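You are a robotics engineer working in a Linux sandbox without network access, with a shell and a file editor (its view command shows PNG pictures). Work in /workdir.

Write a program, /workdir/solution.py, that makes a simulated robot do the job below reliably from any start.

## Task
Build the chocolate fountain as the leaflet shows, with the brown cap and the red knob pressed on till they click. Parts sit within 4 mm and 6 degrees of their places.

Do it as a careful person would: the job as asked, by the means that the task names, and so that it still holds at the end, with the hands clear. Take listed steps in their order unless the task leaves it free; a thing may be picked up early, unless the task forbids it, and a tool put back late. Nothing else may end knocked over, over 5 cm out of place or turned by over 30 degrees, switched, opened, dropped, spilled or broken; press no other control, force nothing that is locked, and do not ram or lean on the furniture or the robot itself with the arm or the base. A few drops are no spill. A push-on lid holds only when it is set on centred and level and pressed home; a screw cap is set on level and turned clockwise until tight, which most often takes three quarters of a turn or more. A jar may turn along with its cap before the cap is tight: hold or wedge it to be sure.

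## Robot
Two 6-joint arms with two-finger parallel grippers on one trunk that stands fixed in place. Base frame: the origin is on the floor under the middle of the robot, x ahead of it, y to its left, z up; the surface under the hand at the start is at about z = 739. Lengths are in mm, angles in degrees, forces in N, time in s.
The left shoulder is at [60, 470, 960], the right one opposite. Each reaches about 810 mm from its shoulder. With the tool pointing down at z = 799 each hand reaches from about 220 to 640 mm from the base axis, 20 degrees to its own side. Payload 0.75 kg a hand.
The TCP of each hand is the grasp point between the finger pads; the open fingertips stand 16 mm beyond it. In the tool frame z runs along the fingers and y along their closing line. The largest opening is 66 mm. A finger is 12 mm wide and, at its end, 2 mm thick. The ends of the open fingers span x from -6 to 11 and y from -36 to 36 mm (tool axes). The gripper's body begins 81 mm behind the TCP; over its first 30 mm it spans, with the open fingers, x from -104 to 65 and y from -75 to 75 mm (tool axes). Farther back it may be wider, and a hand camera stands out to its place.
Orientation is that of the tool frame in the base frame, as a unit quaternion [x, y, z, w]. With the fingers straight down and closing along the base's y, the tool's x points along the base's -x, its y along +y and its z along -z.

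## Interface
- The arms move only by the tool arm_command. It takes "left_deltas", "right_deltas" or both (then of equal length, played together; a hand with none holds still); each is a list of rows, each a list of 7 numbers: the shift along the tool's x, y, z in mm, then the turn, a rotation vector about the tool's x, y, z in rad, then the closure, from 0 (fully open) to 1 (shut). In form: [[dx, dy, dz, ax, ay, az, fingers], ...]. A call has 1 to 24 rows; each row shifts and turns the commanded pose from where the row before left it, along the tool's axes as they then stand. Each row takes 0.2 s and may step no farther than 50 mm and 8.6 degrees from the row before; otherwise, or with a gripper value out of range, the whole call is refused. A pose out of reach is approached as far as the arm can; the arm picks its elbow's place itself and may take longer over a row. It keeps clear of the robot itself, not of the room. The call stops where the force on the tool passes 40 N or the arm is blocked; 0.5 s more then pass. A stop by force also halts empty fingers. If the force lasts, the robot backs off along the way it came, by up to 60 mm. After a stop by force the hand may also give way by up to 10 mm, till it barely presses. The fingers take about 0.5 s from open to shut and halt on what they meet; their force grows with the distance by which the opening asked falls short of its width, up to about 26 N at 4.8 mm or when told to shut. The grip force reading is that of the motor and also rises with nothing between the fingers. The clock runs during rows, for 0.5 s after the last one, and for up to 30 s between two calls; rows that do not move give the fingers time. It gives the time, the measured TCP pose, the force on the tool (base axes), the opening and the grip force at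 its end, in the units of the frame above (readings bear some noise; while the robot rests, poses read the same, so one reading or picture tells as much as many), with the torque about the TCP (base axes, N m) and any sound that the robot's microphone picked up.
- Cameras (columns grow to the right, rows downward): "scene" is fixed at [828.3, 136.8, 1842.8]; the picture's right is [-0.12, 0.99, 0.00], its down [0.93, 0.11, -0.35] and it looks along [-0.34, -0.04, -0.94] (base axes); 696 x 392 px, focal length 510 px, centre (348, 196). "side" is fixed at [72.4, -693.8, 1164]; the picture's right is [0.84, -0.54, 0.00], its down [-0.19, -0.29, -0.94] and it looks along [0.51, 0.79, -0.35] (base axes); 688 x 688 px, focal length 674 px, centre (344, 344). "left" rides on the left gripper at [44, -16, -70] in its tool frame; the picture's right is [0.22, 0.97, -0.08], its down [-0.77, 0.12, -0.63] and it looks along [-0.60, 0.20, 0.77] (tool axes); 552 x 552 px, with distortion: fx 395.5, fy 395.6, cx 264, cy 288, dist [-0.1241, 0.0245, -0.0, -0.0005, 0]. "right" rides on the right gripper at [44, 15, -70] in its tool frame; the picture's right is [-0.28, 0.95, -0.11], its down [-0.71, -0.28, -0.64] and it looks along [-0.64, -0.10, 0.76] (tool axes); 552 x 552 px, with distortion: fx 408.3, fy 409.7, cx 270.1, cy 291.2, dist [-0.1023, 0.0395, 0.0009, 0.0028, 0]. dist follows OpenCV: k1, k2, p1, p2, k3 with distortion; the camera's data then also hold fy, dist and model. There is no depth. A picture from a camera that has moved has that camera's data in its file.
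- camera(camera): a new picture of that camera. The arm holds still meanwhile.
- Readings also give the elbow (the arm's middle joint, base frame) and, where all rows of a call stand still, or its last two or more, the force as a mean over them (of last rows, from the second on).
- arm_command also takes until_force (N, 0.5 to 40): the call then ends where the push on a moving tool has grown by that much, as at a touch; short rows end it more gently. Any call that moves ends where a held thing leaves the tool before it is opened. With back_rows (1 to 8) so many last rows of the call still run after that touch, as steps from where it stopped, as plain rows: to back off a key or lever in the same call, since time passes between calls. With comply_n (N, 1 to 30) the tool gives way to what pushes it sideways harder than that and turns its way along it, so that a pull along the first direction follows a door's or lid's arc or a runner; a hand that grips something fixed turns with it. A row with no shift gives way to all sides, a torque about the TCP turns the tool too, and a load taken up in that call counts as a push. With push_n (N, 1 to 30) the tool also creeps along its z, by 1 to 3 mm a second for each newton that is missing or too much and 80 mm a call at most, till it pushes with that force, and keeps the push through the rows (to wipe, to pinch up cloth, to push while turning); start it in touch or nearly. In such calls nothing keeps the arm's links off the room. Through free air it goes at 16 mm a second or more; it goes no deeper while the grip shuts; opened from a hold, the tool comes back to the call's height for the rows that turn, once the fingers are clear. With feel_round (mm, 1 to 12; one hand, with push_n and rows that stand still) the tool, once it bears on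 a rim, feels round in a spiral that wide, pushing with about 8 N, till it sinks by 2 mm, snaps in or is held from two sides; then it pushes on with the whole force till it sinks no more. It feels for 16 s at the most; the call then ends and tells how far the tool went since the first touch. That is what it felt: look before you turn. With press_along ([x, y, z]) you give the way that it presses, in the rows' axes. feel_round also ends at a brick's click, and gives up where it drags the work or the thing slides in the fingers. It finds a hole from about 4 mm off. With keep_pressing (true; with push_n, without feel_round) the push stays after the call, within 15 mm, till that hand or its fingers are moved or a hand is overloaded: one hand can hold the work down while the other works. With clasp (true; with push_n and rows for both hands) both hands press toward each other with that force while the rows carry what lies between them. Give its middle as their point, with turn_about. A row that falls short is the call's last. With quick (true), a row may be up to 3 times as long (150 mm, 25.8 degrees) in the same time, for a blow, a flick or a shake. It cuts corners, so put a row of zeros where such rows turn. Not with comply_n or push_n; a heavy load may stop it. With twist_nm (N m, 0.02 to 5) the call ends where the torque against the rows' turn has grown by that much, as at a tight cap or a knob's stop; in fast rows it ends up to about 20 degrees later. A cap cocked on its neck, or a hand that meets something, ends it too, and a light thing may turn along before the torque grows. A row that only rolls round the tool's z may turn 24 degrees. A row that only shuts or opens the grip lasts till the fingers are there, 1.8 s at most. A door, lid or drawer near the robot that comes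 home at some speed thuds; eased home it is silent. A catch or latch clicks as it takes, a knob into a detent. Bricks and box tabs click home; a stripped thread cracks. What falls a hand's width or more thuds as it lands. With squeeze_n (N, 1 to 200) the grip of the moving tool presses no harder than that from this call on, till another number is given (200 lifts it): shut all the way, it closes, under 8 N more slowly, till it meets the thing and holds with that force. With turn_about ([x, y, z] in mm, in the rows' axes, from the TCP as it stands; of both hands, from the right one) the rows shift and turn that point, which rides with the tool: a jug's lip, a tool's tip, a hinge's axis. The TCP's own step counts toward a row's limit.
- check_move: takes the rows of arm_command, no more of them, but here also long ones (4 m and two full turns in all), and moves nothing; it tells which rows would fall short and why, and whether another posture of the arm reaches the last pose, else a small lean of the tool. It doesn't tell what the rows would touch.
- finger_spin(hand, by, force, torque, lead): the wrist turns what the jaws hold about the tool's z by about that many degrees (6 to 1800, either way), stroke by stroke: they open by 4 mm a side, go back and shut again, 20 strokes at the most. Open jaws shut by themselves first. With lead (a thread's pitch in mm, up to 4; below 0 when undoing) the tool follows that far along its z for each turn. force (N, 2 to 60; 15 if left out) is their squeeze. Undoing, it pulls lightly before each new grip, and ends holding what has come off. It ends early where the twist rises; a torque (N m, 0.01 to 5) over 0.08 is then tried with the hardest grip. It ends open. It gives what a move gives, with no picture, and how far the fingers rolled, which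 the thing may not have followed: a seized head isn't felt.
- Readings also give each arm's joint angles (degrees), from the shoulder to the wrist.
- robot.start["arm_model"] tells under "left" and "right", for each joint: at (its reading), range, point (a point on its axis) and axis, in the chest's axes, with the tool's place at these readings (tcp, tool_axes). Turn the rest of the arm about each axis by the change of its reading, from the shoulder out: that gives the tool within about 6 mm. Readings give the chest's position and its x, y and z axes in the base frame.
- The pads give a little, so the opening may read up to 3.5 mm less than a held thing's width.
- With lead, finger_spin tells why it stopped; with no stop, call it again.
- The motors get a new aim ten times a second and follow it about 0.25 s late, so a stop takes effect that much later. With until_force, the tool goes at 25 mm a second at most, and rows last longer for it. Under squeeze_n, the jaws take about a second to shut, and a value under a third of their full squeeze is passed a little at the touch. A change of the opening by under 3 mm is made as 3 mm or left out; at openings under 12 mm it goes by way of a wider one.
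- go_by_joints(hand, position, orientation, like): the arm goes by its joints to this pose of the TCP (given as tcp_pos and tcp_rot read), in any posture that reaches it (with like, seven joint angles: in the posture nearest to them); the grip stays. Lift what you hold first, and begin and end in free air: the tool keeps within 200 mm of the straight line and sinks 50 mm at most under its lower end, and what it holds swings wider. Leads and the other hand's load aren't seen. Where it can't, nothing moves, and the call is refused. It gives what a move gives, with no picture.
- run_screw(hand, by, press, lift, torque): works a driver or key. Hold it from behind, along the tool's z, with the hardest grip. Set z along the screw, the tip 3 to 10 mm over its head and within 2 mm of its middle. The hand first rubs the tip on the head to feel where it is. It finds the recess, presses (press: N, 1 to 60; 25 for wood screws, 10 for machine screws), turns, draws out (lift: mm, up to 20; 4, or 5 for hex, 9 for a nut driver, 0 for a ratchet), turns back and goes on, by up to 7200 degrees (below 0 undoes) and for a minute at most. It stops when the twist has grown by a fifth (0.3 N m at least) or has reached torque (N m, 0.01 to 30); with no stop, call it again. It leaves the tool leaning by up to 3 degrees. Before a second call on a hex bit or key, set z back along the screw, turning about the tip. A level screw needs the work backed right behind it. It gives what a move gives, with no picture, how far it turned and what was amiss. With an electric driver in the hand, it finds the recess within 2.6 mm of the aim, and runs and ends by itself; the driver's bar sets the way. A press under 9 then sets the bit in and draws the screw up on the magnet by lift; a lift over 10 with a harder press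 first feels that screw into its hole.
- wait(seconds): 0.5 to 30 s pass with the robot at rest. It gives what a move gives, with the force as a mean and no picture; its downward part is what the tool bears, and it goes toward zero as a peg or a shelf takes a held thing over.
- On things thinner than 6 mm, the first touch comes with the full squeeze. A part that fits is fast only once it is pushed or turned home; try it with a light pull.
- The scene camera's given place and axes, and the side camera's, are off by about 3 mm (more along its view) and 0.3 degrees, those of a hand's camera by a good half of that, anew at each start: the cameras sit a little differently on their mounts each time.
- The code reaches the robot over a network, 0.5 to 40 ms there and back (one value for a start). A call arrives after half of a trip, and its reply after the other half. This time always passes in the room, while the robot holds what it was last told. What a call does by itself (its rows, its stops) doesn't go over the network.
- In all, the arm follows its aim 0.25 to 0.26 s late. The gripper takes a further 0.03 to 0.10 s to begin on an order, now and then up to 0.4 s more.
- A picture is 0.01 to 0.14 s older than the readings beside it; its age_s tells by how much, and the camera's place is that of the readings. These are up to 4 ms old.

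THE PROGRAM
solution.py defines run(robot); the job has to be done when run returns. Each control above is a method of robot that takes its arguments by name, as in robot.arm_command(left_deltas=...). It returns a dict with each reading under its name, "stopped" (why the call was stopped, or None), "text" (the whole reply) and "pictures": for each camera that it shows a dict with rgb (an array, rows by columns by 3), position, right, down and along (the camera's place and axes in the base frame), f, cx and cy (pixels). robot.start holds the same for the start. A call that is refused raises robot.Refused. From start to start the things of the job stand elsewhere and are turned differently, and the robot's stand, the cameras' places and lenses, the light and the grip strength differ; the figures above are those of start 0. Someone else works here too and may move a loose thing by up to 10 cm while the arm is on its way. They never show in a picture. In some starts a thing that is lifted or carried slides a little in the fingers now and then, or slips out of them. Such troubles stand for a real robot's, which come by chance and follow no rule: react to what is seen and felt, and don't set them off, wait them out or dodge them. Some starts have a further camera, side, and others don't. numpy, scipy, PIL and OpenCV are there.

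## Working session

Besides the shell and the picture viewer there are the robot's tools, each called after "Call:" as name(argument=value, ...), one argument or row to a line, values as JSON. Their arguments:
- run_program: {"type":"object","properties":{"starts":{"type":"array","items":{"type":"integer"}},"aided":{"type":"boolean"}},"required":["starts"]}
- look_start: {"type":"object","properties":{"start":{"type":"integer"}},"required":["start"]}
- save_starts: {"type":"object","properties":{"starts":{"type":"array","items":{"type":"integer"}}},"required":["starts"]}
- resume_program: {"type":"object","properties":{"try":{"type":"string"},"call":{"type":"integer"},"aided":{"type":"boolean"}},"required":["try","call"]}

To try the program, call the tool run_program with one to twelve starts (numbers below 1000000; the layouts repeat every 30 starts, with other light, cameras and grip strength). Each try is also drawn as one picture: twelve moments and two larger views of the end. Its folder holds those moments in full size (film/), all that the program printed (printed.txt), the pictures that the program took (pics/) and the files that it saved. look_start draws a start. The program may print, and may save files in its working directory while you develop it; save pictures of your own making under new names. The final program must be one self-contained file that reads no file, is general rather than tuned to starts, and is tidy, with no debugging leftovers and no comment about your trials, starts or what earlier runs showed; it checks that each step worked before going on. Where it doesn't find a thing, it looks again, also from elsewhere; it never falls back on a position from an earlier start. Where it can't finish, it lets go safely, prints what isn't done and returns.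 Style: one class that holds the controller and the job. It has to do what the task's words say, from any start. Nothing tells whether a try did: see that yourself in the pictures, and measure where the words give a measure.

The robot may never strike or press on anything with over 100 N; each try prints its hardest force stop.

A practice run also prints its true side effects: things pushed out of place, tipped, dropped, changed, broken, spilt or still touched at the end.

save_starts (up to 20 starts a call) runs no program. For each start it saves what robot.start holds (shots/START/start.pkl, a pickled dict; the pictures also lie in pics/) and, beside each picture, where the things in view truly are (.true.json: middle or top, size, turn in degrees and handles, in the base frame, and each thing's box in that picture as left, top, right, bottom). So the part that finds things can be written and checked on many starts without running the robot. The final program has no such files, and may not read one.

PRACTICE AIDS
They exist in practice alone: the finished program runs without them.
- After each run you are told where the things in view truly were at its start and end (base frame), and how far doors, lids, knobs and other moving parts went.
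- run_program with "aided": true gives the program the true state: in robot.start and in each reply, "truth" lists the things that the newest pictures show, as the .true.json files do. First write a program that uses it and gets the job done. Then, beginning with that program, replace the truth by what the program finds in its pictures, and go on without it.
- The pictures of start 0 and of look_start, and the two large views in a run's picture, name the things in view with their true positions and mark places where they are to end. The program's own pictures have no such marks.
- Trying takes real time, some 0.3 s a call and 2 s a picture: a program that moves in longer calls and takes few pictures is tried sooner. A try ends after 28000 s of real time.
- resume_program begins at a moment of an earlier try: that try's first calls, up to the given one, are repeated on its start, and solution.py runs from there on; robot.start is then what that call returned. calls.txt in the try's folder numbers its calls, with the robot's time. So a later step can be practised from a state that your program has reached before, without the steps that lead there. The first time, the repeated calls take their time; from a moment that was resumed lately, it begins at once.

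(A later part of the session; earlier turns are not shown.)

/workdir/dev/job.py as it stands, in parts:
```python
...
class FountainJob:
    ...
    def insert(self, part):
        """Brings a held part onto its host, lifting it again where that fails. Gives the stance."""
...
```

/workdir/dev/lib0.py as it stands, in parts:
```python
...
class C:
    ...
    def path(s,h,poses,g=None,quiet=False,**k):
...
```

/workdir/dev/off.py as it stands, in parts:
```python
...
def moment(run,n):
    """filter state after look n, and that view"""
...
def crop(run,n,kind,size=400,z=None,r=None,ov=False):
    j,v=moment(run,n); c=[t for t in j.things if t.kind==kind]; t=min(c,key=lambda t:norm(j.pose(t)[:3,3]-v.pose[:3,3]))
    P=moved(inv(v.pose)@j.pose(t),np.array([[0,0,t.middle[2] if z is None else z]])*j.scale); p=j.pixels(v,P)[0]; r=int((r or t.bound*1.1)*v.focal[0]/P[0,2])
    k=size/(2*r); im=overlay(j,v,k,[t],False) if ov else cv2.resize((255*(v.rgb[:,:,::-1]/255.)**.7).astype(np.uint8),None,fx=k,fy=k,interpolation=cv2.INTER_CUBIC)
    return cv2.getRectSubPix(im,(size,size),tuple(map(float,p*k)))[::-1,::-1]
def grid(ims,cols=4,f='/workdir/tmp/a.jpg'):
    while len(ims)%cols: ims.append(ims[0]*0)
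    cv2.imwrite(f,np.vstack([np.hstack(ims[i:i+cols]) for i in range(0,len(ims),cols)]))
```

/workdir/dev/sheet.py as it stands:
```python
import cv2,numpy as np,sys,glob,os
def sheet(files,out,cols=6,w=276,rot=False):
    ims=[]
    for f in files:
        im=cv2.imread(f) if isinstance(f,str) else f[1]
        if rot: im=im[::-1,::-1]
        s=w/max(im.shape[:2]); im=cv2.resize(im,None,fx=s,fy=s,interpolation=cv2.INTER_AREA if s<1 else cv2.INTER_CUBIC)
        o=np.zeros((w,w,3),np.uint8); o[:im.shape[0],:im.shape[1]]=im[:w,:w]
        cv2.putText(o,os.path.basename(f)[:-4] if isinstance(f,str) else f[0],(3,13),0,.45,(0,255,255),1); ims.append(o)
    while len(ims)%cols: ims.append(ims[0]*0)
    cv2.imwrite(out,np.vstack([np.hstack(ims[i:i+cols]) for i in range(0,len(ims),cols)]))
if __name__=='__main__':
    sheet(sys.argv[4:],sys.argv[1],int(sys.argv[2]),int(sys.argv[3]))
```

Call:
run_program(
  starts=[4,1,7,21,24,26,29,17],
  aided=true,
)

```text
start 4: the program ran to its end; ended at 1182 s after 965 calls; force stops 0; side effects: none; picture: runs/033_start4/film.png
truly, at the start (base frame, mm): fountain base middle [485.0, -34.0, 781.0], turned -88.0 degrees; fountain basin middle [343.0, 250.0, 752.0], turned -18.0 degrees; shaft seal middle [514.0, 422.0, 741.0], turned 119.0 degrees; tower tube middle [672.0, 332.0, 803.0], turned -7.0 degrees; long spacer middle [530.0, 312.0, 752.0], turned 83.0 degrees; large tier middle [401.0, -297.0, 750.0], turned 2.0 degrees; short spacer middle [363.0, 429.0, 748.0], turned 114.0 degrees; medium tier middle [606.0, -293.0, 750.0], turned -9.0 degrees; short spacer middle [652.0, 395.0, 748.0], turned 24.0 degrees; small tier middle [612.0, -413.0, 750.0], turned 90.0 degrees; tower crown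 middle [350.0, -438.0, 749.0], turned 50.0 degrees; white auger middle [556.0, 208.0, 828.0], turned -115.0 degrees; auger guide middle [516.0, -267.0, 750.0], turned -158.0 degrees; skewer cup middle [609.0, -154.0, 770.0], turned -63.0 degrees; auger cap middle [600.0, 4.0, 746.0], turned -85.0 degrees; switch knob middle [342.0, 59.0, 744.0], turned 136.0 degrees
truly, at the end (base frame, mm): fountain base middle [460.0, -1.0, 781.0], turned -90.0 degrees; fountain basin middle [461.0, 47.0, 816.0], turned -56.0 degrees; shaft seal middle [460.0, 47.0, 808.0], turned 80.0 degrees; tower tube middle [460.0, 47.0, 881.0], turned -43.0 degrees; long spacer middle [459.0, 47.0, 835.0], turned -145.0 degrees; large tier middle [460.0, 47.0, 850.0], turned -115.0 degrees; short spacer middle [459.0, 46.0, 915.0], turned -2.0 degrees; medium tier middle [460.0, 47.0, 888.0], turned -45.0 degrees; short spacer middle [460.0, 48.0, 877.0], turned -20.0 degrees; small tier middle [459.0, 46.0, 926.0], turned -146.0 degrees; tower crown middle [460.0, 46.0, 953.0], turned -9.0 degrees; white auger middle [460.0, 46.0, 900.0], turned -134.0 degrees; auger guide middle [460.0, 46.0, 957.0], turned 138.0 degrees; skewer cup middle [494.0, -84.0, 780.0], turned -54.0 degrees; auger cap middle [460.0, 46.0, 987.0], turned -76.0 degrees; switch knob middle [421.0, -85.0, 768.0], turned 117.0 degrees
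The knob: it is not where it was.

start 1: the program ran to its end; ended at 1295 s after 1043 calls; force stops 2, the hardest at 41 N; side effects: none; picture: runs/033_start1/film.png
truly, at the start (base frame, mm): fountain base middle [552.0, -27.0, 788.0], turned 66.0 degrees; fountain basin middle [410.0, 216.0, 761.0], turned -94.0 degrees; shaft seal middle [422.0, 456.0, 750.0], turned -169.0 degrees; tower tube middle [579.0, 386.0, 809.0], turned 10.0 degrees; long spacer middle [651.0, -344.0, 761.0], turned -170.0 degrees; large tier middle [453.0, -306.0, 759.0], turned -93.0 degrees; short spacer middle [685.0, 518.0, 757.0], turned -29.0 degrees; medium tier middle [596.0, -222.0, 759.0], turned -90.0 degrees; short spacer middle [358.0, -18.0, 757.0], turned -22.0 degrees; small tier middle [443.0, -421.0, 759.0], turned 102.0 degrees; tower crown middle [375.0, -149.0, 757.0], turned 92.0 degrees; white auger middle [692.0, 198.0, 833.0], turned 120.0 degrees; auger guide middle [587.0, 268.0, 759.0], turned -26.0 degrees; skewer cup middle [786.0, -341.0, 778.0], turned 37.0 degrees; auger cap middle [322.0, -151.0, 755.0], turned -131.0 degrees; switch knob middle [415.0, 357.0, 753.0], turned 81.0 degrees
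truly, at the end (base frame, mm): fountain base middle [552.0, -27.0, 788.0], turned 66.0 degrees; fountain basin middle [533.0, -68.0, 821.0], turned 10.0 degrees; shaft seal middle [533.0, -68.0, 814.0], turned -63.0 degrees; tower tube middle [533.0, -67.0, 882.0], turned 57.0 degrees; large tier middle [533.0, -67.0, 854.0], turned 57.0 degrees; short spacer middle [533.0, -68.0, 915.0], turned -28.0 degrees; medium tier middle [533.0, -67.0, 889.0], turned -86.0 degrees; short spacer middle [533.0, -67.0, 879.0], turned 24.0 degrees; small tier middle [534.0, -67.0, 926.0], turned -120.0 degrees; tower crown middle [534.0, -67.0, 952.0], turned 169.0 degrees; white auger middle [534.0, -67.0, 901.0], turned 133.0 degrees; auger guide middle [533.0, -68.0, 955.0], turned 16.0 degrees; skewer cup middle [555.0, 59.0, 788.0], turned 151.0 degrees; auger cap middle [533.0, -67.0, 983.0], turned -29.0 degrees; switch knob middle [619.0, 30.0, 776.0], turned -90.0 degrees; basket rack middle [366.0, 692.0, 770.0], turned -69.0 degrees
The seal: it is not between the fingers.
The seal: it is not between the fingers.
The seal: it is not between the fingers.
The seal: it is not between the fingers.
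The seal: it is not between the fingers.
The short spacer: it is not where it was.

start 7: the program ran to its end; ended at 1159 s after 962 calls; force stops 0; side effects: none; picture: runs/033_start7/film.png
truly, at the start (base frame, mm): fountain base middle [486.0, -23.0, 782.0], turned -101.0 degrees; fountain basin middle [396.0, 225.0, 754.0], turned -110.0 degrees; shaft seal middle [440.0, 416.0, 743.0], turned -148.0 degrees; tower tube middle [696.0, 309.0, 803.0], turned -69.0 degrees; long spacer middle [595.0, -125.0, 754.0], turned -135.0 degrees; large tier middle [378.0, -265.0, 752.0], turned -83.0 degrees; short spacer middle [566.0, -412.0, 750.0], turned 168.0 degrees; medium tier middle [534.0, -224.0, 752.0], turned 84.0 degrees; short spacer middle [552.0, 291.0, 750.0], turned 63.0 degrees; small tier middle [313.0, -413.0, 752.0], turned -25.0 degrees; tower crown middle [619.0, 362.0, 750.0], turned -60.0 degrees; white auger middle [609.0, 217.0, 828.0], turned 129.0 degrees; auger guide middle [351.0, -36.0, 752.0], turned 58.0 degrees; skewer cup middle [690.0, -339.0, 772.0], turned 29.0 degrees; auger cap middle [627.0, 47.0, 748.0], turned -41.0 degrees; switch knob middle [356.0, -152.0, 746.0], turned 24.0 degrees
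truly, at the end (base frame, mm): fountain base middle [460.0, 4.0, 782.0], turned -95.0 degrees; fountain basin middle [463.0, 49.0, 816.0], turned -91.0 degrees; shaft seal middle [463.0, 49.0, 808.0], turned 153.0 degrees; tower tube middle [463.0, 50.0, 879.0], turned -98.0 degrees; long spacer middle [464.0, 50.0, 834.0], turned -156.0 degrees; large tier middle [464.0, 50.0, 850.0], turned 30.0 degrees; short spacer middle [464.0, 50.0, 876.0], turned -54.0 degrees; medium tier middle [463.0, 51.0, 887.0], turned 179.0 degrees; short spacer middle [462.0, 50.0, 913.0], turned 22.0 degrees; small tier middle [463.0, 50.0, 924.0], turned 124.0 degrees; tower crown middle [462.0, 50.0, 951.0], turned -100.0 degrees; white auger middle [464.0, 49.0, 898.0], turned 111.0 degrees; auger guide middle [463.0, 50.0, 953.0], turned 6.0 degrees; skewer cup middle [486.0, -80.0, 781.0], turned 29.0 degrees; auger cap middle [463.0, 50.0, 983.0], turned -28.0 degrees; switch knob middle [414.0, -75.0, 770.0], turned 67.0 degrees
The long spacer: it is not where it was.

start 21: the program ran to its end; ended at 1188 s after 989 calls; force stops 0; side effects: none; picture: runs/033_start21/film.png
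truly, at the start (base frame, mm): fountain base middle [544.0, 110.0, 777.0], turned -35.0 degrees; fountain basin middle [423.0, 312.0, 748.0], turned -108.0 degrees; shaft seal middle [435.0, 462.0, 737.0], turned 94.0 degrees; tower tube middle [614.0, 322.0, 798.0], turned 113.0 degrees; long spacer middle [390.0, 79.0, 748.0], turned 132.0 degrees; large tier middle [404.0, -156.0, 746.0], turned 104.0 degrees; short spacer middle [604.0, -328.0, 744.0], turned -128.0 degrees; medium tier middle [561.0, -174.0, 746.0], turned -16.0 degrees; short spacer middle [384.0, 177.0, 744.0], turned -174.0 degrees; small tier middle [495.0, -283.0, 746.0], turned -83.0 degrees; tower crown middle [519.0, 609.0, 744.0], turned 176.0 degrees; white auger middle [501.0, 521.0, 823.0], turned -137.0 degrees; auger guide middle [671.0, 407.0, 746.0], turned 51.0 degrees; skewer cup middle [675.0, -225.0, 766.0], turned -130.0 degrees; auger cap middle [735.0, 441.0, 742.0], turned -137.0 degrees; switch knob middle [544.0, -45.0, 740.0], turned 165.0 degrees
truly, at the end (base frame, mm): fountain base middle [496.0, 151.0, 777.0], turned -34.0 degrees; fountain basin middle [458.0, 176.0, 811.0], turned -137.0 degrees; shaft seal middle [458.0, 177.0, 803.0], turned 109.0 degrees; tower tube middle [458.0, 177.0, 874.0], turned 86.0 degrees; long spacer middle [457.0, 178.0, 829.0], turned 149.0 degrees; large tier middle [458.0, 178.0, 844.0], turned 43.0 degrees; short spacer middle [458.0, 177.0, 871.0], turned -77.0 degrees; medium tier middle [458.0, 177.0, 881.0], turned 67.0 degrees; short spacer middle [458.0, 177.0, 908.0], turned -164.0 degrees; small tier middle [458.0, 177.0, 918.0], turned 51.0 degrees; tower crown middle [458.0, 177.0, 945.0], turned -163.0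 degrees; white auger middle [458.0, 177.0, 893.0], turned -169.0 degrees; auger guide middle [458.0, 177.0, 949.0], turned 20.0 degrees; skewer cup middle [583.0, 133.0, 776.0], turned -118.0 degrees; auger cap middle [458.0, 177.0, 979.0], turned -168.0 degrees; switch knob middle [543.0, 73.0, 764.0], turned -128.0 degrees

start 24: the program ran to its end; ended at 1162 s after 951 calls; force stops 0; side effects: none; picture: runs/033_start24/film.png
truly, at the start (base frame, mm): fountain base middle [464.0, 127.0, 792.0], turned -1.0 degrees; fountain basin middle [388.0, 304.0, 764.0], turned -89.0 degrees; shaft seal middle [331.0, 472.0, 753.0], turned -32.0 degrees; tower tube middle [695.0, 463.0, 813.0], turned 176.0 degrees; long spacer middle [435.0, 454.0, 764.0], turned -46.0 degrees; large tier middle [375.0, -208.0, 762.0], turned 131.0 degrees; short spacer middle [680.0, 352.0, 760.0], turned 93.0 degrees; medium tier middle [481.0, -353.0, 762.0], turned 90.0 degrees; short spacer middle [536.0, 483.0, 760.0], turned 12.0 degrees; small tier middle [614.0, -323.0, 762.0], turned 91.0 degrees; tower crown middle [416.0, -90.0, 760.0], turned -4.0 degrees; white auger middle [528.0, 334.0, 837.0], turned -35.0 degrees; auger guide middle [294.0, 205.0, 762.0], turned 52.0 degrees; skewer cup middle [543.0, -68.0, 781.0], turned 160.0 degrees; auger cap middle [308.0, -11.0, 758.0], turned 96.0 degrees; switch knob middle [286.0, 95.0, 756.0], turned 91.0 degrees
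truly, at the end (base frame, mm): fountain base middle [436.0, 95.0, 792.0], turned -3.0 degrees; fountain basin middle [390.0, 98.0, 825.0], turned -134.0 degrees; shaft seal middle [391.0, 98.0, 818.0], turned -20.0 degrees; tower tube middle [391.0, 97.0, 887.0], turned 126.0 degrees; long spacer middle [390.0, 97.0, 843.0], turned -80.0 degrees; large tier middle [391.0, 97.0, 858.0], turned 50.0 degrees; short spacer middle [391.0, 97.0, 921.0], turned 92.0 degrees; medium tier middle [391.0, 98.0, 895.0], turned 10.0 degrees; small tier middle [392.0, 98.0, 932.0], turned 66.0 degrees; tower crown middle [391.0, 97.0, 958.0], turned 2.0 degrees; auger guide middle [391.0, 97.0, 961.0], turned 74.0 degrees; skewer cup middle [518.0, 122.0, 791.0], turned 135.0 degrees; auger cap middle [392.0, 97.0, 990.0], turned 30.0 degrees; switch knob middle [515.0, 52.0, 779.0], turned -43.0 degrees; auger holder middle [528.0, 334.0, 776.0], turned -109.0 degrees; egg basket middle [495.0, 615.0, 799.0], turned -34.0 degrees
The small tier: it is not between the fingers.

start 26: the program ran to its end; ended at 1092 s after 144 calls; force stops 0; side effects: fo knob on the floor; picture: runs/033_start26/film.png
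truly, at the start (base frame, mm): fountain base middle [526.0, -97.0, 785.0], turned 118.0 degrees; fountain basin middle [469.0, 137.0, 758.0], turned -169.0 degrees; shaft seal middle [563.0, 359.0, 746.0], turned -72.0 degrees; tower tube middle [734.0, 241.0, 806.0], turned 121.0 degrees; long spacer middle [752.0, 358.0, 758.0], turned -174.0 degrees; large tier middle [590.0, -302.0, 755.0], turned -94.0 degrees; short spacer middle [397.0, 17.0, 754.0], turned -43.0 degrees; medium tier middle [418.0, -318.0, 755.0], turned -107.0 degrees; short spacer middle [630.0, 272.0, 754.0], turned 92.0 degrees; small tier middle [506.0, -462.0, 755.0], turned -106.0 degrees; tower crown middle [363.0, -491.0, 754.0], turned 127.0 degrees; white auger middle [665.0, 116.0, 830.0], turned 6.0 degrees; auger guide middle [426.0, 329.0, 756.0], turned 68.0 degrees; skewer cup middle [705.0, -492.0, 775.0], turned 120.0 degrees; auger cap middle [391.0, -135.0, 752.0], turned 6.0 degrees; switch knob middle [346.0, -193.0, 750.0], turned 49.0 degrees
truly, at the end (base frame, mm): 
The basin: the base is not where it was.
Stopped at the basin: the base is not to be found. Not done: basin, seal, tube, long spacer, large tier, short spacer, medium tier, short spacer, small tier, crown, auger, guide, cap, cup, knob.

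start 29: the program ran to its end; ended at 1235 s after 990 calls; force stops 0; side effects: none; picture: runs/033_start29/film.png
truly, at the start (base frame, mm): fountain base middle [447.0, 129.0, 776.0], turned 5.0 degrees; fountain basin middle [340.0, 348.0, 747.0], turned -68.0 degrees; shaft seal middle [253.0, 474.0, 735.0], turned 9.0 degrees; tower tube middle [444.0, 484.0, 798.0], turned 71.0 degrees; long spacer middle [586.0, 469.0, 747.0], turned -13.0 degrees; large tier middle [341.0, -101.0, 745.0], turned -98.0 degrees; short spacer middle [565.0, -169.0, 743.0], turned -153.0 degrees; medium tier middle [521.0, -89.0, 745.0], turned -99.0 degrees; short spacer middle [246.0, 645.0, 743.0], turned 82.0 degrees; small tier middle [416.0, -255.0, 745.0], turned 119.0 degrees; tower crown middle [516.0, 254.0, 743.0], turned 101.0 degrees; white auger middle [497.0, 342.0, 823.0], turned 55.0 degrees; auger guide middle [287.0, 157.0, 745.0], turned -31.0 degrees; skewer cup middle [663.0, -187.0, 765.0], turned -7.0 degrees; auger cap middle [300.0, 50.0, 741.0], turned 67.0 degrees; switch knob middle [292.0, 98.0, 739.0], turned 126.0 degrees
truly, at the end (base frame, mm): fountain base middle [447.0, 129.0, 776.0], turned 5.0 degrees; fountain basin middle [401.0, 125.0, 811.0], turned -74.0 degrees; shaft seal middle [400.0, 125.0, 808.0], turned -109.0 degrees; tower tube middle [394.0, 127.0, 880.0], turned 26.0 degrees; large tier middle [396.0, 126.0, 850.0], turned -176.0 degrees; short spacer middle [395.0, 126.0, 877.0], turned -155.0 degrees; medium tier middle [393.0, 127.0, 888.0], turned -136.0 degrees; short spacer middle [390.0, 128.0, 915.0], turned 36.0 degrees; small tier middle [389.0, 129.0, 927.0], turned 14.0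 degrees; tower crown middle [386.0, 130.0, 954.0], turned 7.0 degrees; auger guide middle [385.0, 129.0, 956.0], turned -87.0 degrees; skewer cup middle [528.0, 170.0, 775.0], turned 11.0 degrees; auger cap middle [382.0, 130.0, 981.0], turned 1.0 degrees; switch knob middle [534.0, 97.0, 763.0], turned 179.0 degrees; auger holder middle [497.0, 342.0, 760.0], turned -89.0 degrees; egg basket middle [406.0, 763.0, 778.0], turned -89.0 degrees
The cap: it is not where it was.

start 17: the program ran to its end; ended at 1188 s after 978 calls; force stops 0; side effects: none; picture: runs/033_start17/film.png
truly, at the start (base frame, mm): fountain base middle [485.0, 55.0, 787.0], turned -88.0 degrees; fountain basin middle [411.0, 270.0, 759.0], turned -113.0 degrees; shaft seal middle [373.0, 386.0, 748.0], turned -175.0 degrees; tower tube middle [574.0, 411.0, 808.0], turned 127.0 degrees; long spacer middle [729.0, 380.0, 759.0], turned -134.0 degrees; large tier middle [342.0, -169.0, 757.0], turned 24.0 degrees; short spacer middle [296.0, -297.0, 755.0], turned -158.0 degrees; medium tier middle [433.0, -365.0, 757.0], turned 94.0 degrees; short spacer middle [451.0, 430.0, 755.0], turned 21.0 degrees; small tier middle [500.0, -224.0, 757.0], turned -84.0 degrees; tower crown middle [600.0, 34.0, 756.0], turned 8.0 degrees; white auger middle [568.0, 254.0, 832.0], turned 145.0 degrees; auger guide middle [285.0, -27.0, 758.0], turned 19.0 degrees; skewer cup middle [524.0, -304.0, 777.0], turned 149.0 degrees; auger cap middle [379.0, 134.0, 753.0], turned 131.0 degrees; switch knob middle [595.0, 339.0, 751.0], turned -96.0 degrees
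truly, at the end (base frame, mm): fountain base middle [459.0, 26.0, 787.0], turned -88.0 degrees; fountain basin middle [457.0, 71.0, 820.0], turned -119.0 degrees; shaft seal middle [458.0, 71.0, 813.0], turned -149.0 degrees; tower tube middle [458.0, 71.0, 882.0], turned 98.0 degrees; long spacer middle [459.0, 71.0, 838.0], turned 100.0 degrees; large tier middle [459.0, 71.0, 853.0], turned 150.0 degrees; short spacer middle [458.0, 72.0, 879.0], turned -12.0 degrees; medium tier middle [458.0, 71.0, 890.0], turned 20.0 degrees; short spacer middle [457.0, 71.0, 915.0], turned 64.0 degrees; small tier middle [458.0, 71.0, 926.0], turned 24.0 degrees; tower crown middle [459.0, 71.0, 952.0], turned 90.0 degrees; white auger middle [458.0, 71.0, 901.0], turned 132.0 degrees; auger guide middle [458.0, 72.0, 955.0], turned 51.0 degrees; skewer cup middle [495.0, -53.0, 786.0], turned 170.0 degrees; auger cap middle [458.0, 71.0, 984.0], turned 62.0 degrees; switch knob middle [424.0, -56.0, 775.0], turned 3.0 degrees
```

```bash
cd /workdir/dev; export OMP_NUM_THREADS=1; python sum.py 033 | cut -c1-900; python lg.py 033:26 42 100 | cut -c1-700
```

```text
033_start1:. |sea@89 <100 the force on the tool pass> <104 take it is not between the fingers> locate@107 |sea@111 <121 the force on the tool pass> <125 take it is not between the fingers> locate@128 |sea@132 <146 take it is not between the fingers> locate@149 |sea@153 <167 take it is not between the fingers> locate@169 |sea@173 <187 take it is not between the fingers> locate@189 |sea@193?P drift@234 <236 MOVED short spacer [358. -18. 757.] [397. -64. 757.] 0> <238 take it is not where it was> <238 drift it is not where it was> locate@240 drift@245JJJbP <287 MOVED shaft seal [534. -68. 824.] [534. -68. 819.] 3> set_down@300b.........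 |gui@803JJJJ |cap@860JJJbP(snap). |cup@968 set_down@982b
033_start17: set_down@55b draw_base@69 set_down@112b. |sea@172?P drift@215JJbP <254 MOVED shaft seal [457. 70. 831.] [457. 71. 826.] 4> <257 MOVED shaft seal [457. 72. 820.] [457. 72. 815.] 4> set_down@272b.............
033_start21: |bas@42 set_down@101b draw_base@115 <131 MOVED fountain basin [506. 136. 811.] [503. 139. 811.] 0> <133 MOVED fountain basin [500. 141. 811.] [496. 145. 811.] 0> <134 MOVED fountain basin [496. 145. 811.] [491. 149. 811.] 0> <136 MOVED fountain basin [488. 151. 811.] [484. 155. 811.] 0> <137 MOVED fountain basin [484. 155. 811.] [480. 159. 811.] 0> <138 MOVED fountain basin [480. 159. 811.] [476. 162. 811.] 0> <140 MOVED fountain basin [473. 164. 811.] [469. 168. 811.] 0> <142 MOVED fountain basin [466. 170. 811.] [462. 173. 811.] 0> <143 MOVED fountain basin [462. 173. 811.] [458. 176. 811.] 0> |sea@149?P drift@186JJbP <226 MOVED shaft seal [457. 177. 812.] [457. 177. 806.] 5> set_down@237b... |shospa@415 set_down@428b.. |smatie@605JJJ.... |cup@858 set_down@873b.
033_start24: draw_base@42 set_down@83b. |sea@142?P drift@181JJbP set_down@237b...... |smatie@574 <588 the held thing left the to> <588 put it is not between the fingers> locate@590.......
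033_start26: |bas@42 <43 MOVED fountain base [526. -97. 785.] [ 498. -101. 785.] 0> <58 put the base is not where it was> locate@58 <59 MOVED fountain basin [ 544. -135. 858.] [367. 3. 969.] 29> <61 MOVED fountain basin [367. 3. 969.] [314. -74. 962.] 30> <63 MOVED fountain basin [314. -74. 962.] [ 446. -111. 968.] 23> <65 MOVED fountain basin [314. -74. 962.] [ 246. -375. 969.] 28> <69 MOVED fountain basin [ 446. -111. 968.] [ 382. -185. 970.] 29> <75 MOVED fountain basin [ 382. -185. 970.] [ 235. -199. 969.] 29> <81 MOVED fountain basin [ 382. -185. 970.] [ 334. -263. 969.] 29> <83 MOVED fountain basin [ 544. -135. 858.] [ 535. -208. 966.] 22> <89 MOVED fountain basin [ 535. -208. 966.] [ 488. -292. 960.] 23> <91 MOVED fountain basin [ 246. -375. 969.] [ 245. -377. 958.] 30> <97 MOVED fountain basin [ 488. -292. 960.] [ 401. -378. 954.] 31> <99 MOVED fountain basin [ 245. -377. 958.] [
033_start29: <44 MOVED auger cap [300. 50. 741.] [271. 50. 741.] 0> <46 MOVED auger cap [271. 50. 741.] [243. 50. 741.] 0> set_down@59b. |sea@121?P drift@162JJbP <209 MOVED shaft seal [400. 124. 815.] [400. 125. 811.] 3> set_down@226b.......... |cap@771 <774 take it is not where it was> locate@776 |cap@780JJJbP(snap) |cup@840 set_down@853b |kno@911 set_down@923bP(snap) <984 MOVED tower tube [399. 125. 876.] [394. 127. 880.] 6> <984 MOVED long spacer [399. 125. 830.] [398. 126. 835.] 6> <984 MOVED large tier [401. 124. 851.] [396. 126. 850.] 6> <984 MOVED short spacer [401. 124. 872.] [395. 126. 877.] 6> <984 MOVED medium tier [399. 124. 883.] [393. 127. 888.] 7> <984 MOVED short spacer [399. 124. 915.] [390. 128. 915.] 7> <984 MOVED small tier [399. 126. 922.] [389. 129. 927.] 6> <984 MOVED tower crown [398. 125. 955.] [386. 130. 954.] 6> <984 MOVED white auger [398. 126. 896.] [391. 127
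033_start4: draw_base@42 set_down@82b <93 MOVED switch knob [342. 59. 744.] [302. 132. 744.] 0>. |sea@142?P drift@182JJ <220 MOVED shaft seal [460. 46. 820.] [461. 46. 816.] 2>bP set_down@237b.... |medtie@476 MISS SLID..... |cap@808JJJbP(snap). |kno@905 <908 take it is not where it was> locate@910.
033_start7: set_down@53b draw_base@67 set_down@105b. |sea@164?P drift@201JJbP <240 MOVED shaft seal [463. 49. 820.] [463. 50. 816.] 2> <241 MOVED shaft seal [463. 50. 816.] [463. 50. 811.] 4> set_down@256b. |lonspa@316 <317 MOVED long spacer [ 595. -125. 754.] [610. -73. 754.] 0> <319 take it is not where it was> locate@321............

MAKE_ROOM @42
INSTALL @42 basin
TAKE @42 basin hand=right cost=0.52 drop=0.00 heading=-9 rise=35 gap=29 tilt=21
MOVED fountain base [526. -97. 785.] [498. -101. 785.] 0 #46 r: base BAD 0.04; basin 0.78 #48 r: basin 0.71
CLOSE_ON @50 right basin #52 r: basin 0.88 #54 r: basin 0.80
TRUE basin [-37.6 279.5 26.7] tilt 1 yaw 0 est [-73.1 273.1 27.8] tilt 1.3
PUT @54 basin #56 r: base BAD 0.10; basin 0.80 #58 l: base BAD 0.06; basin 0.81
STUCK in approach the base is not where it was
STUCK in put the base is not where it was
STUCK in install the base is not where it was
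LOCATE @58 base
MOVED fountain basin [544. -135. 858.] [367. 3. 969.] 29 #61 r: base BAD 0.01
MOVED fountain basin [367. 3. 969.] [314. -74. 962.] 30 #63 r: 
MOVED fountain basin [314. -74. 962.] [446. -111. 968.] 23 #65 r: 
MOVED fountain basin [314. -74. 962.] [246. -375. 969.] 28 #68 l: base BAD 0.10
MOVED fountain basin [446. -111. 968.] [382. -185. 970.] 29 #71 r:  #74 l: base BAD 0.06
MOVED fountain basin [382. -185. 970.] [235. -199. 969.] 29 #77 r:  #80 l: base BAD 0.16
MOVED fountain basin [382. -185. 970.] [334. -263. 969.] 29 #83 r: 
MOVED fountain basin [544. -135. 858.] [535. -208. 966.] 22 #85 r:  #88 l: 
MOVED fountain basin [535. -208. 966.] [488. -292. 960.] 23 #91 r: 
MOVED fountain basin [246. -375. 969.] [245. -377. 958.] 30 #94 l: base BAD 0.09 #96 l: base BAD 0.00
MOVED fountain basin [488. -292. 960.] [401. -378. 954.] 31 #99 r: 
MOVED fountain basin [245. -377. 958.] [265. -370. 957.] 30
```

```bash
cd /workdir/dev; export OMP_NUM_THREADS=1; grep -A8 "TAKE @42" ../runs/033_start26/log.txt | cut -c1-170;  grep -A12 "TAKE @42" ../runs/033_start29/log.txt | cut -c1-150; grep -B6 -A3 "MOVED switch knob" ../runs/033_start4/log.txt | cut -c1-150 | head -12; grep -B2 -A1 -E "MOVED switch knob|thud" ../runs/033_start26/log.txt | cut -c1-170 | head; python lg.py 033:29 162 300 | cut -c1-900;  python lg.py 033:24 574 600 | cut -c1-500
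```

```text
TAKE @42 basin hand=right cost=0.52 drop=0.00 heading=-9 rise=35 gap=29 tilt=21
  TRAVEL @42 left [ -7.2 -29.8 127.6  -2.7  80.3  -3.3] 66.00
   #43 t77 l 6r [ 260.4  436.2 1012.8] F [-2.5  2.2 -1.9] gap 66.0 0.0   
  TRAVEL @43 right [ 56.9  51.1  59.2 -15.3  45.7  75.6] 29
  MOVED fountain base [526. -97. 785.] [ 498. -101.  785.] 0
   #44 t82 r 24r [456.2  15.  842.1] F [-3.5 -6.   2.3] gap 29.0 0.0   
   #45 t83 r 2r [439.5  38.4 828.2] F [-2.8 -6.8  1. ] gap 29.0 0.0   
   #46 look r: base BAD 0.04 sh0.15 sp2 su0 [-0.3  0.1  0.3] [0. 0.]; basin 0.78 sh0.39 sp3 su1 [-0.4 -0.8  0.1] [0. 0.]
  REACH @46 right [448.6  56.4 791.1] 3.00 2
TAKE @42 knob hand=right cost=0.65 drop=0.00 heading=45 rise=35 gap=56.60 tilt=15
  TRAVEL @42 left [ -9.9 -29.6 127.4   2.   79.6  -3.7] 66.00
   #43 t77 l 6r [ 263.   441.9 1014. ] F [-3.6  1.4 -2. ] gap 66.0 0.1   
  TRAVEL @43 right [71.6 51.4 58.4 -9.1 54.6 33.8] 56.60
   #44 t82 r 24r [342.   36.2 858.3] F [-4.  -7.1  0.8] gap 56.8 0.0   
  MOVED auger cap [300.  50. 741.] [271.  50. 741.] 0
   #45 t83 r 5r [278.4  95.8 816.1] F [-2.6 -8.4  1.4] gap 56.8 0.1   
   #46 look r: base 0.83 sh0.66 sp1 su1 [-0.6 -0.6  0.3] [-0.  0.]; knob 0.90 sh1.00 sp2 su0 [-0.2  0.  -0. ] [-0.  0.]
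  REACH @46 right [281.9  94.2 774.4] 3.00 2
  MOVED auger cap [271.  50. 741.] [243.  50. 741.] 0
   #47 t85 r 4r [281.8 104.7 777. ] F [-2.7 -8.7  2.3] gap 56.8 0.0   
   #48 look r: base 0.84 sh0.60 sp1 su1 [-0.  -0.2 -0.1] [-0.  0.]; knob 0.79 sh1.00 sp3 su0 [ 0.  -0.3 -0.1] [ 0. -0.]
  REACH @48 right [284.8  96.9 759.1] 2.00 2
   #91 t146 r 3r [333.6  -0.6 762.4] F [-2.2 -1.3  5.4] gap 20.3 33.4   
    aim [ 0.4 -0. ] [-0.4  0.6  1.1] over entry 0.6 seat 0.6
   #92 t147 r 3r [334.8   0.5 762.2] F [-1.4 -3.5  6.1] gap 20.3 32.8   
    aim [-0.7 -1.3] [-0.8  0.3  1.9] over entry 0.4 seat 0.4
  -> sink False
   #93 t148 r 3r [335.    0.8 762.3] F [ 0.3  0.3 -0.1] gap 20.3 33.0   
  MOVED switch knob [342.  59. 744.] [302. 132. 744.] 0
   #94 t149 r 2r [335.5   0.5 762. ] F [ 1.   0.3 -0.5] gap 47.4 0.2   
  REACH @94 right [340.5 -40.8 796.7] 10 2
   #95 t151 r 7r [338.7 -37.6 796.8] F [ 3.9  3.  -3.3] gap 47.4 0.1   
  STUCK in locate it is not between the fingers
  TRAVEL @143 right [  7.3 -29.7 127.6   0.5  82.6   0.7] 66.00
   #144 t1092 r 16r [ 257.3 -441.3 1015.4] F [2.  1.  0.8] gap 65.8 0.1   heard: thud, thud
END calls 144 t 1091.7
 #162 l:  -> likeliest 0.86 -> seated False
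TRUE seal [1. 0.1 85.5] tilt 2 yaw 27 est [0.6 0.1 84.3] tilt 1.2
PRESS_SEAL @162
DRIFT @162 short spacer
TAKE @162 short spacer hand=left cost=0.01 drop=0.00 heading=33 rise=35 gap=66.00 tilt=-15 #166 l: spacer 0.91 #169 l: spacer 0.90
CLOSE_ON @176 left short spacer #178 l: spacer 0.91 #180 l: spacer 0.94
TRUE short spacer [-150.4 504.9 35.5] tilt 0 yaw 5 est [-151. 505.8 34.9] tilt 0.4 #183 l: spacer 0.88; seal 0.90 #185 r: spacer 0.74; seal 0.95 #186 l: spacer 0.89; seal 0.92 (19.4|-1.4,-2.1) (14.5|-1.3,-0.1) (13.5|-1.5,0.4) #189 r: spacer 0.83; seal 0.92 #190 l: spacer 0.64; seal 0.92 -> likeliest 0.83 (13.7|-1.,0.7) (10.9|-0.7,0.7) (6.7|0.4,0.9) #193 r: spacer 0.85; seal 0.69 #194 l: spacer 0.85; seal 0.87 (6.9|0.2,0.8) (6.9|-0.7,1.6) (5.3|-0.2,1.1) (3.9|-0.7,1.3) (1.5|0.3,0.7) #199 r: spacer 0.81; seal 0.84 #200 l: spacer 0.86; seal 0.87 (1.2|0.2,0.7) (1.2|0.2,0.7) (-0.3|0.1,0.3 F8) J (-0.5|-0.1,0.5 F10) (-1.1|-0.5,1. F13) J (-3.6|-1.,1.1 F11) -> sink False
PRESS @206 left [401.3 123.9 827.9] [-0.6 -0.1 24.7] 0
MOVED shaft seal [400. 124. 815.] [400. 125. 811.] 3 #224 l: spacer 0.87 #225 r:  #226 l:  -> likeliest 0.90 -> seated True
TRUE seal [0.1 0.1 66.1] tilt 0 yaw 29 est [-0.3 0.2 65.2] tilt 0.9
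SET_DOWN @226 short spacer [239.3 644.7 730.9] #230 l: spacer 0.92; block - (41.2|-5.5,6.2) (29.0|-0.9,1.8) (17.4|0.2,-0.1) (9.8|0.6,-0.3) (9.8|0.6,-0.3) (6.0|1.4,1.) (3.8|-0.6,-0.5) (0.8|0.1,0.7) (0.3|0.2,0.7 F10) (-0.6|0.3,0.6 F22) -> sink False #242 l: spacer 0.94
TRUE seal [0.1 0.1 66.1] tilt 0 yaw 29 est [-0.3 0.2 65.2] tilt 0.9
INSTALL @242 tube
TAKE @242 tube hand=left cost=0.00 drop=0.00 heading=-3 rise=35 gap=61.80 tilt=15 #244 l: tube 0.84 #246 l: tube 0.86
CLOSE_ON @251 left tube #253 l: tube 0.85 #255 l: tube 0.80
TRUE tube [39.9 346.7 33.4] tilt 0 yaw 30 est [38.7 347.2 33.5] tilt 0.4
PUT @255 tube #257 l: tube 0.87 #259 r: tube 0.87 #260 l: tube 0.88 (26.6|1.,-5.7) (21.7|1.,0.8) (20.4|-2.1,4.) (14.0|-0.7,1.) (10.7|0.4,-0.1) #265 r: tube 0.86 #266 l: tube 0.75 #268 r: tube 0.81 #269 l: tube 0.85 (10.4|0.8,0.) (9.7|0.8,0.2) (4.9|-0.7,-0.7) #272 r: tube 0.83 #273 l: tube 0.83 (4.9|-0.7,-0.7) (2.6|-0.1,-0.9) (2.7|-0.9,-0.2) (0.3|1.4,1.4) (-3.0|0.8,0.2) (-5.1|-0.2,0.7) (-7.4|0.1,0.5) #280 r: tube 0.80 #281 l: tube 0.84 (-7.2|0.2,0.4) (-7.2|0.2,0.4) (-13.3|0.5,0.) #286 r:  #287 l:  -> likeliest 0.83 -> seated True
TRUE tube [0.1 0.1 75.2] tilt 0 yaw 21 est [-1.2 0.3 75.1] tilt 0.1
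TRUE tube [0.1 0.1 75.2] tilt 0 yaw 21 est [-1.2 0.3 75.1] tilt 0.1
INSTALL @287 long spacer
TAKE @287 long spacer hand=left cost=0.37 drop=0.00 heading=-87 rise=35 gap=66.00 tilt=45 #290 l: long spacer 0.94 #292 l: long spacer 0.93
CLOSE_ON @300 left long spacer
 #574 l: tube 0.87 -> likeliest 0.81 -> seated True
TRUE short spacer [0.4 0.6 162.5] tilt 0 yaw 24 est [-0.2 0.2 162.2] tilt 0.5
TRUE short spacer [0.4 0.6 162.5] tilt 0 yaw 24 est [-0.2 0.2 162.2] tilt 0.5
INSTALL @574 small tier
TAKE @574 small tier hand=right cost=0.28 drop=0.00 heading=84 rise=35 gap=66.00 tilt=38 #577 r: small tier 0.93 #579 r: small tier 0.86
CLOSE_ON @583 right small tier #585 r: small tier 0.85 #587 r: small tier BAD 0.23 sp4 su10 [-0.7 -4. -2.2] [-6.4 1.2] -> likeliest 0.81
TRUE small tier [227.4 -424.2 1.1] tilt 1 yaw 24 est [225.5 -425.6 11.3] tilt 16.0
PUT @587 small tier <#588 gap 0.0 23.1 stopped in row 1 (right hand): the held thing left the tool; the commanded pose is now the measured one stoppe>
STUCK in travel it is not between the fingers
STUCK in put it is not between the fingers
STUCK in install it is not between the fingers
LOCATE @590 small tier #592 r:  #594 r:  #594 r: small tier 0.89 #594 r: small tier 0.86
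INSTALL @594 small tier
TAKE @594 small tier hand=right cost=0.28 drop=0.00 heading=81 rise=35 gap=66.00 tilt=38 #596 r: small tier 0.94 #599 r: small tier 0.85
```

```bash
cd /workdir/dev; export OMP_NUM_THREADS=1; python lg.py 033:29 935 984 | grep -v MOVED | cut -c1-700; grep -E "#9(7[89]|8[0-9]|90) t" ../runs/033_start29/log.txt | cut -c1-100; grep -E "#(9[1-9]|10[0-4]) |REACH @9" ../runs/033_start1/log.txt | cut -c1-130; cat > /tmp/v.py <<'E'
import sys; sys.path.insert(0,'/workdir/dev')
from off import *
import os
N=lambda r:[int(os.path.basename(f)[:-4]) for f in sorted(glob.glob('/workdir/runs/%s/ov/*.pkl'%r))]
ims=[crop('033:1',n,'seal',r=50,ov=True) for n in N('033_start1') if 90<n<118][:4]
ims+=[cv2.resize(moment('033:29',n)[1].rgb[::-1,::-1,::-1],(400,400)) for n in N('033_start29')[-4:]]
grid(ims); print([t for t in moment('033:26',58)[0].truth if 'base' in t['name']])
E
python /tmp/v.py
```

```text
 #937 r: knob 0.87
TAKE @937 knob hand=left cost=0.00 drop=0.00 heading=-93 rise=35 gap=56.60 tilt=7 #940 l: knob 0.87 #943 l: knob 0.87
CLOSE_ON @945 left knob #947 l: knob 0.94 #949 l: knob 0.93
TRUE knob [-191.3 -131. 28.7] tilt 0 yaw 8 est [-191.5 -131.6 28.9] tilt 1.2
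PUT @949 knob #951 l: knob 0.93 #953 r: knob 0.92 #954 l: knob 0.92 (33.1|-5.1,5.1) (25.7|0.3,-0.) (23.0|-0.2,0.1) (11.6|2.2,-0.7) #958 r: knob 0.79 #959 l: knob 0.87 (11.4|2.1,-0.6) (11.3|0.9,0.3) (11.2|-0.9,1.3) (5.5|1.1,-0.4) #963 r: knob 0.88 #964 l: knob 0.83 (5.4|0.9,-0.4) (3.9|-0.3,0.2) (3.8|-1.,-0.5) (2.1|-1.,-0.2) (-0.2|-1.,-0.2) (-2.1|-0.6,-0.1) #970 r: knob 0.90 #971 l: knob 0.80 -> likeliest 0.80 (-1.9|-0.9,0.) (-1.9|-0.9,0.) (-6.9|-0.,-0.1)
PRESS @972 left [529.1 95.5 772.8] [5.4 0.2 21.5] 0 <#981 gap 30.0 30.5 heard: snap>
   #978 t1216 l 4r [535.1  88.  777.9] F [-0.3  1.7 15.6] gap 30.4 30.6   
   #979 t1217 l 4r [535.   88.2 777.8] F [-0.1  1.5 17.8] gap 30.4 30.6   
   #980 t1218 l 4r [535.1  88.1 777.7] F [ 7.8 -6.9 20.6] gap 30.0 31.3   
   #981 t1219 l 4r [535.   88.4 776.4] F [ 9.3 -7.5 18.3] gap 30.0 30.5   heard: snap
   #982 t1220 l 3r [534.8  88.6 776.9] F [1.3 0.8 3.5] gap 30.0 31.3   
   #983 t1222 l 3r [535.   88.5 776.8] F [ 5.5 -5.2  5.2] gap 30.0 31.0   
   #984 t1223 l 2r [534.6  89.4 776.4] F [-1.2  0.5  1. ] gap 44.0 0.1   
   #985 t1225 l 7r [525.9  98.7 820. ] F [ 8.3 -7.5 -1.4] gap 44.0 0.0   
   #986 t1226 l 2r [526.   97.1 828.8] F [-0.9  0.5 -2.9] gap 44.0 0.1   
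   #989 t1231 l 21r [ 273.3  435.8 1016.1] F [ 3.  -1.3  2.6] gap 66.0 0.1   
   #990 t1235 r 17r [ 269.6 -437.3 1012.8] F [3.5 1.  1.8] gap 65.6 0.0   
   #91 t146 l 23r [460.8 488.3 809.7] F [1.3 0.3 1. ] gap 35.4 0.1   
   #92 look l: base -; seal 0.98 sh0.96 sp3 su1 [ 0.9  0.1 -0.1] [-0. -0.]
  REACH @92 left [437.6 480.7 777.2] 3.00 2
   #93 t148 l 5r [444.7 484.7 783.1] F [ 8.2  0.  12. ] gap 35.4 0.1   
   #94 t149 l 1r [440. 483. 786.] F [ 6.3 -0.1 13.9] gap 35.4 0.1   
   #95 look l: base -; seal 0.97 sh0.83 sp3 su0 [-0.1  0.2 -0.2] [-0.  0.]
  REACH @95 left [427.7 477.7 764.9] 2.00 2
   #96 t150 l 3r [427.4 480.6 789.6] F [ 8.1 -0.8  8.7] gap 35.4 0.0   
   #97 t151 l 1r [426.9 481.1 789.5] F [ 7.  -0.9  7.3] gap 35.4 0.0   
  REACH @97 left [424.  476.6 760.3] 1.00
   #98 t152 l 5r [437.9 474.9 778.8] F [-0.9 -4.4 34.5] gap 35.4 0.0   
   #99 t153 l 2r [430.8 474.5 783.4] F [ 2.2 -6.8 36.7] gap 35.4 0.0   
   #100 t154 l 1r [429.3 474.7 786.3] F [ 2.2 -0.1  1.5] gap 35.4 0.0  stopped in row 1 (left hand): the force on the tool passed 
   #101 t155 l 1r [428.8 474.7 786.2] F [ 6.6 -0.8  3.6] gap 35.4 0.1   
   #102 t156 l 1r [428.  481.4 787.5] F [ 7.  -1.5  6.8] gap 35.4 0.1   
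   #103 t156 l 1r [426.4 480.9 788.1] F [ 7.  -1.4  9.5] gap 35.4 0.1   
   #104 t158 l 2r [425.4 480.7 788.4] F [ 7.8 -1.2  9.5] gap 0.0 22.9   
  REACH @914 right [ 498.3  -94.1 1036.7] 10 2
  REACH @921 left [416.4 335.8 779.6] 3.00 2
  REACH @924 left [413.5 346.8 768.3] 2.00 2
  REACH @926 left [412.5 350.9 764.1] 1.00
  REACH @929 left [411.2 351.4 798.6] 8 2
  REACH @964 left [600.3  66.8 824.7] 10 2
  REACH @972 right [ 760.2 -341.3  818.6] 3.00 2
  REACH @975 right [ 772.7 -342.3  808.9] 2.00 2
  REACH @976 right [ 777.4 -342.6  805.2] 1.00
  REACH @979 right [ 777.6 -342.4  840. ] 8 2
  REACH @997 right [356.1 -87.2 838.4] 10 2
[{'name': 'fountain base', 'centre': [498.0, -101.0, 785.0], 'size': [232.0, 142.0, 87.0], 'yaw': 112.0, 'tilt': 0, 'foot_top_z': [742.0, 829.0]}]
```

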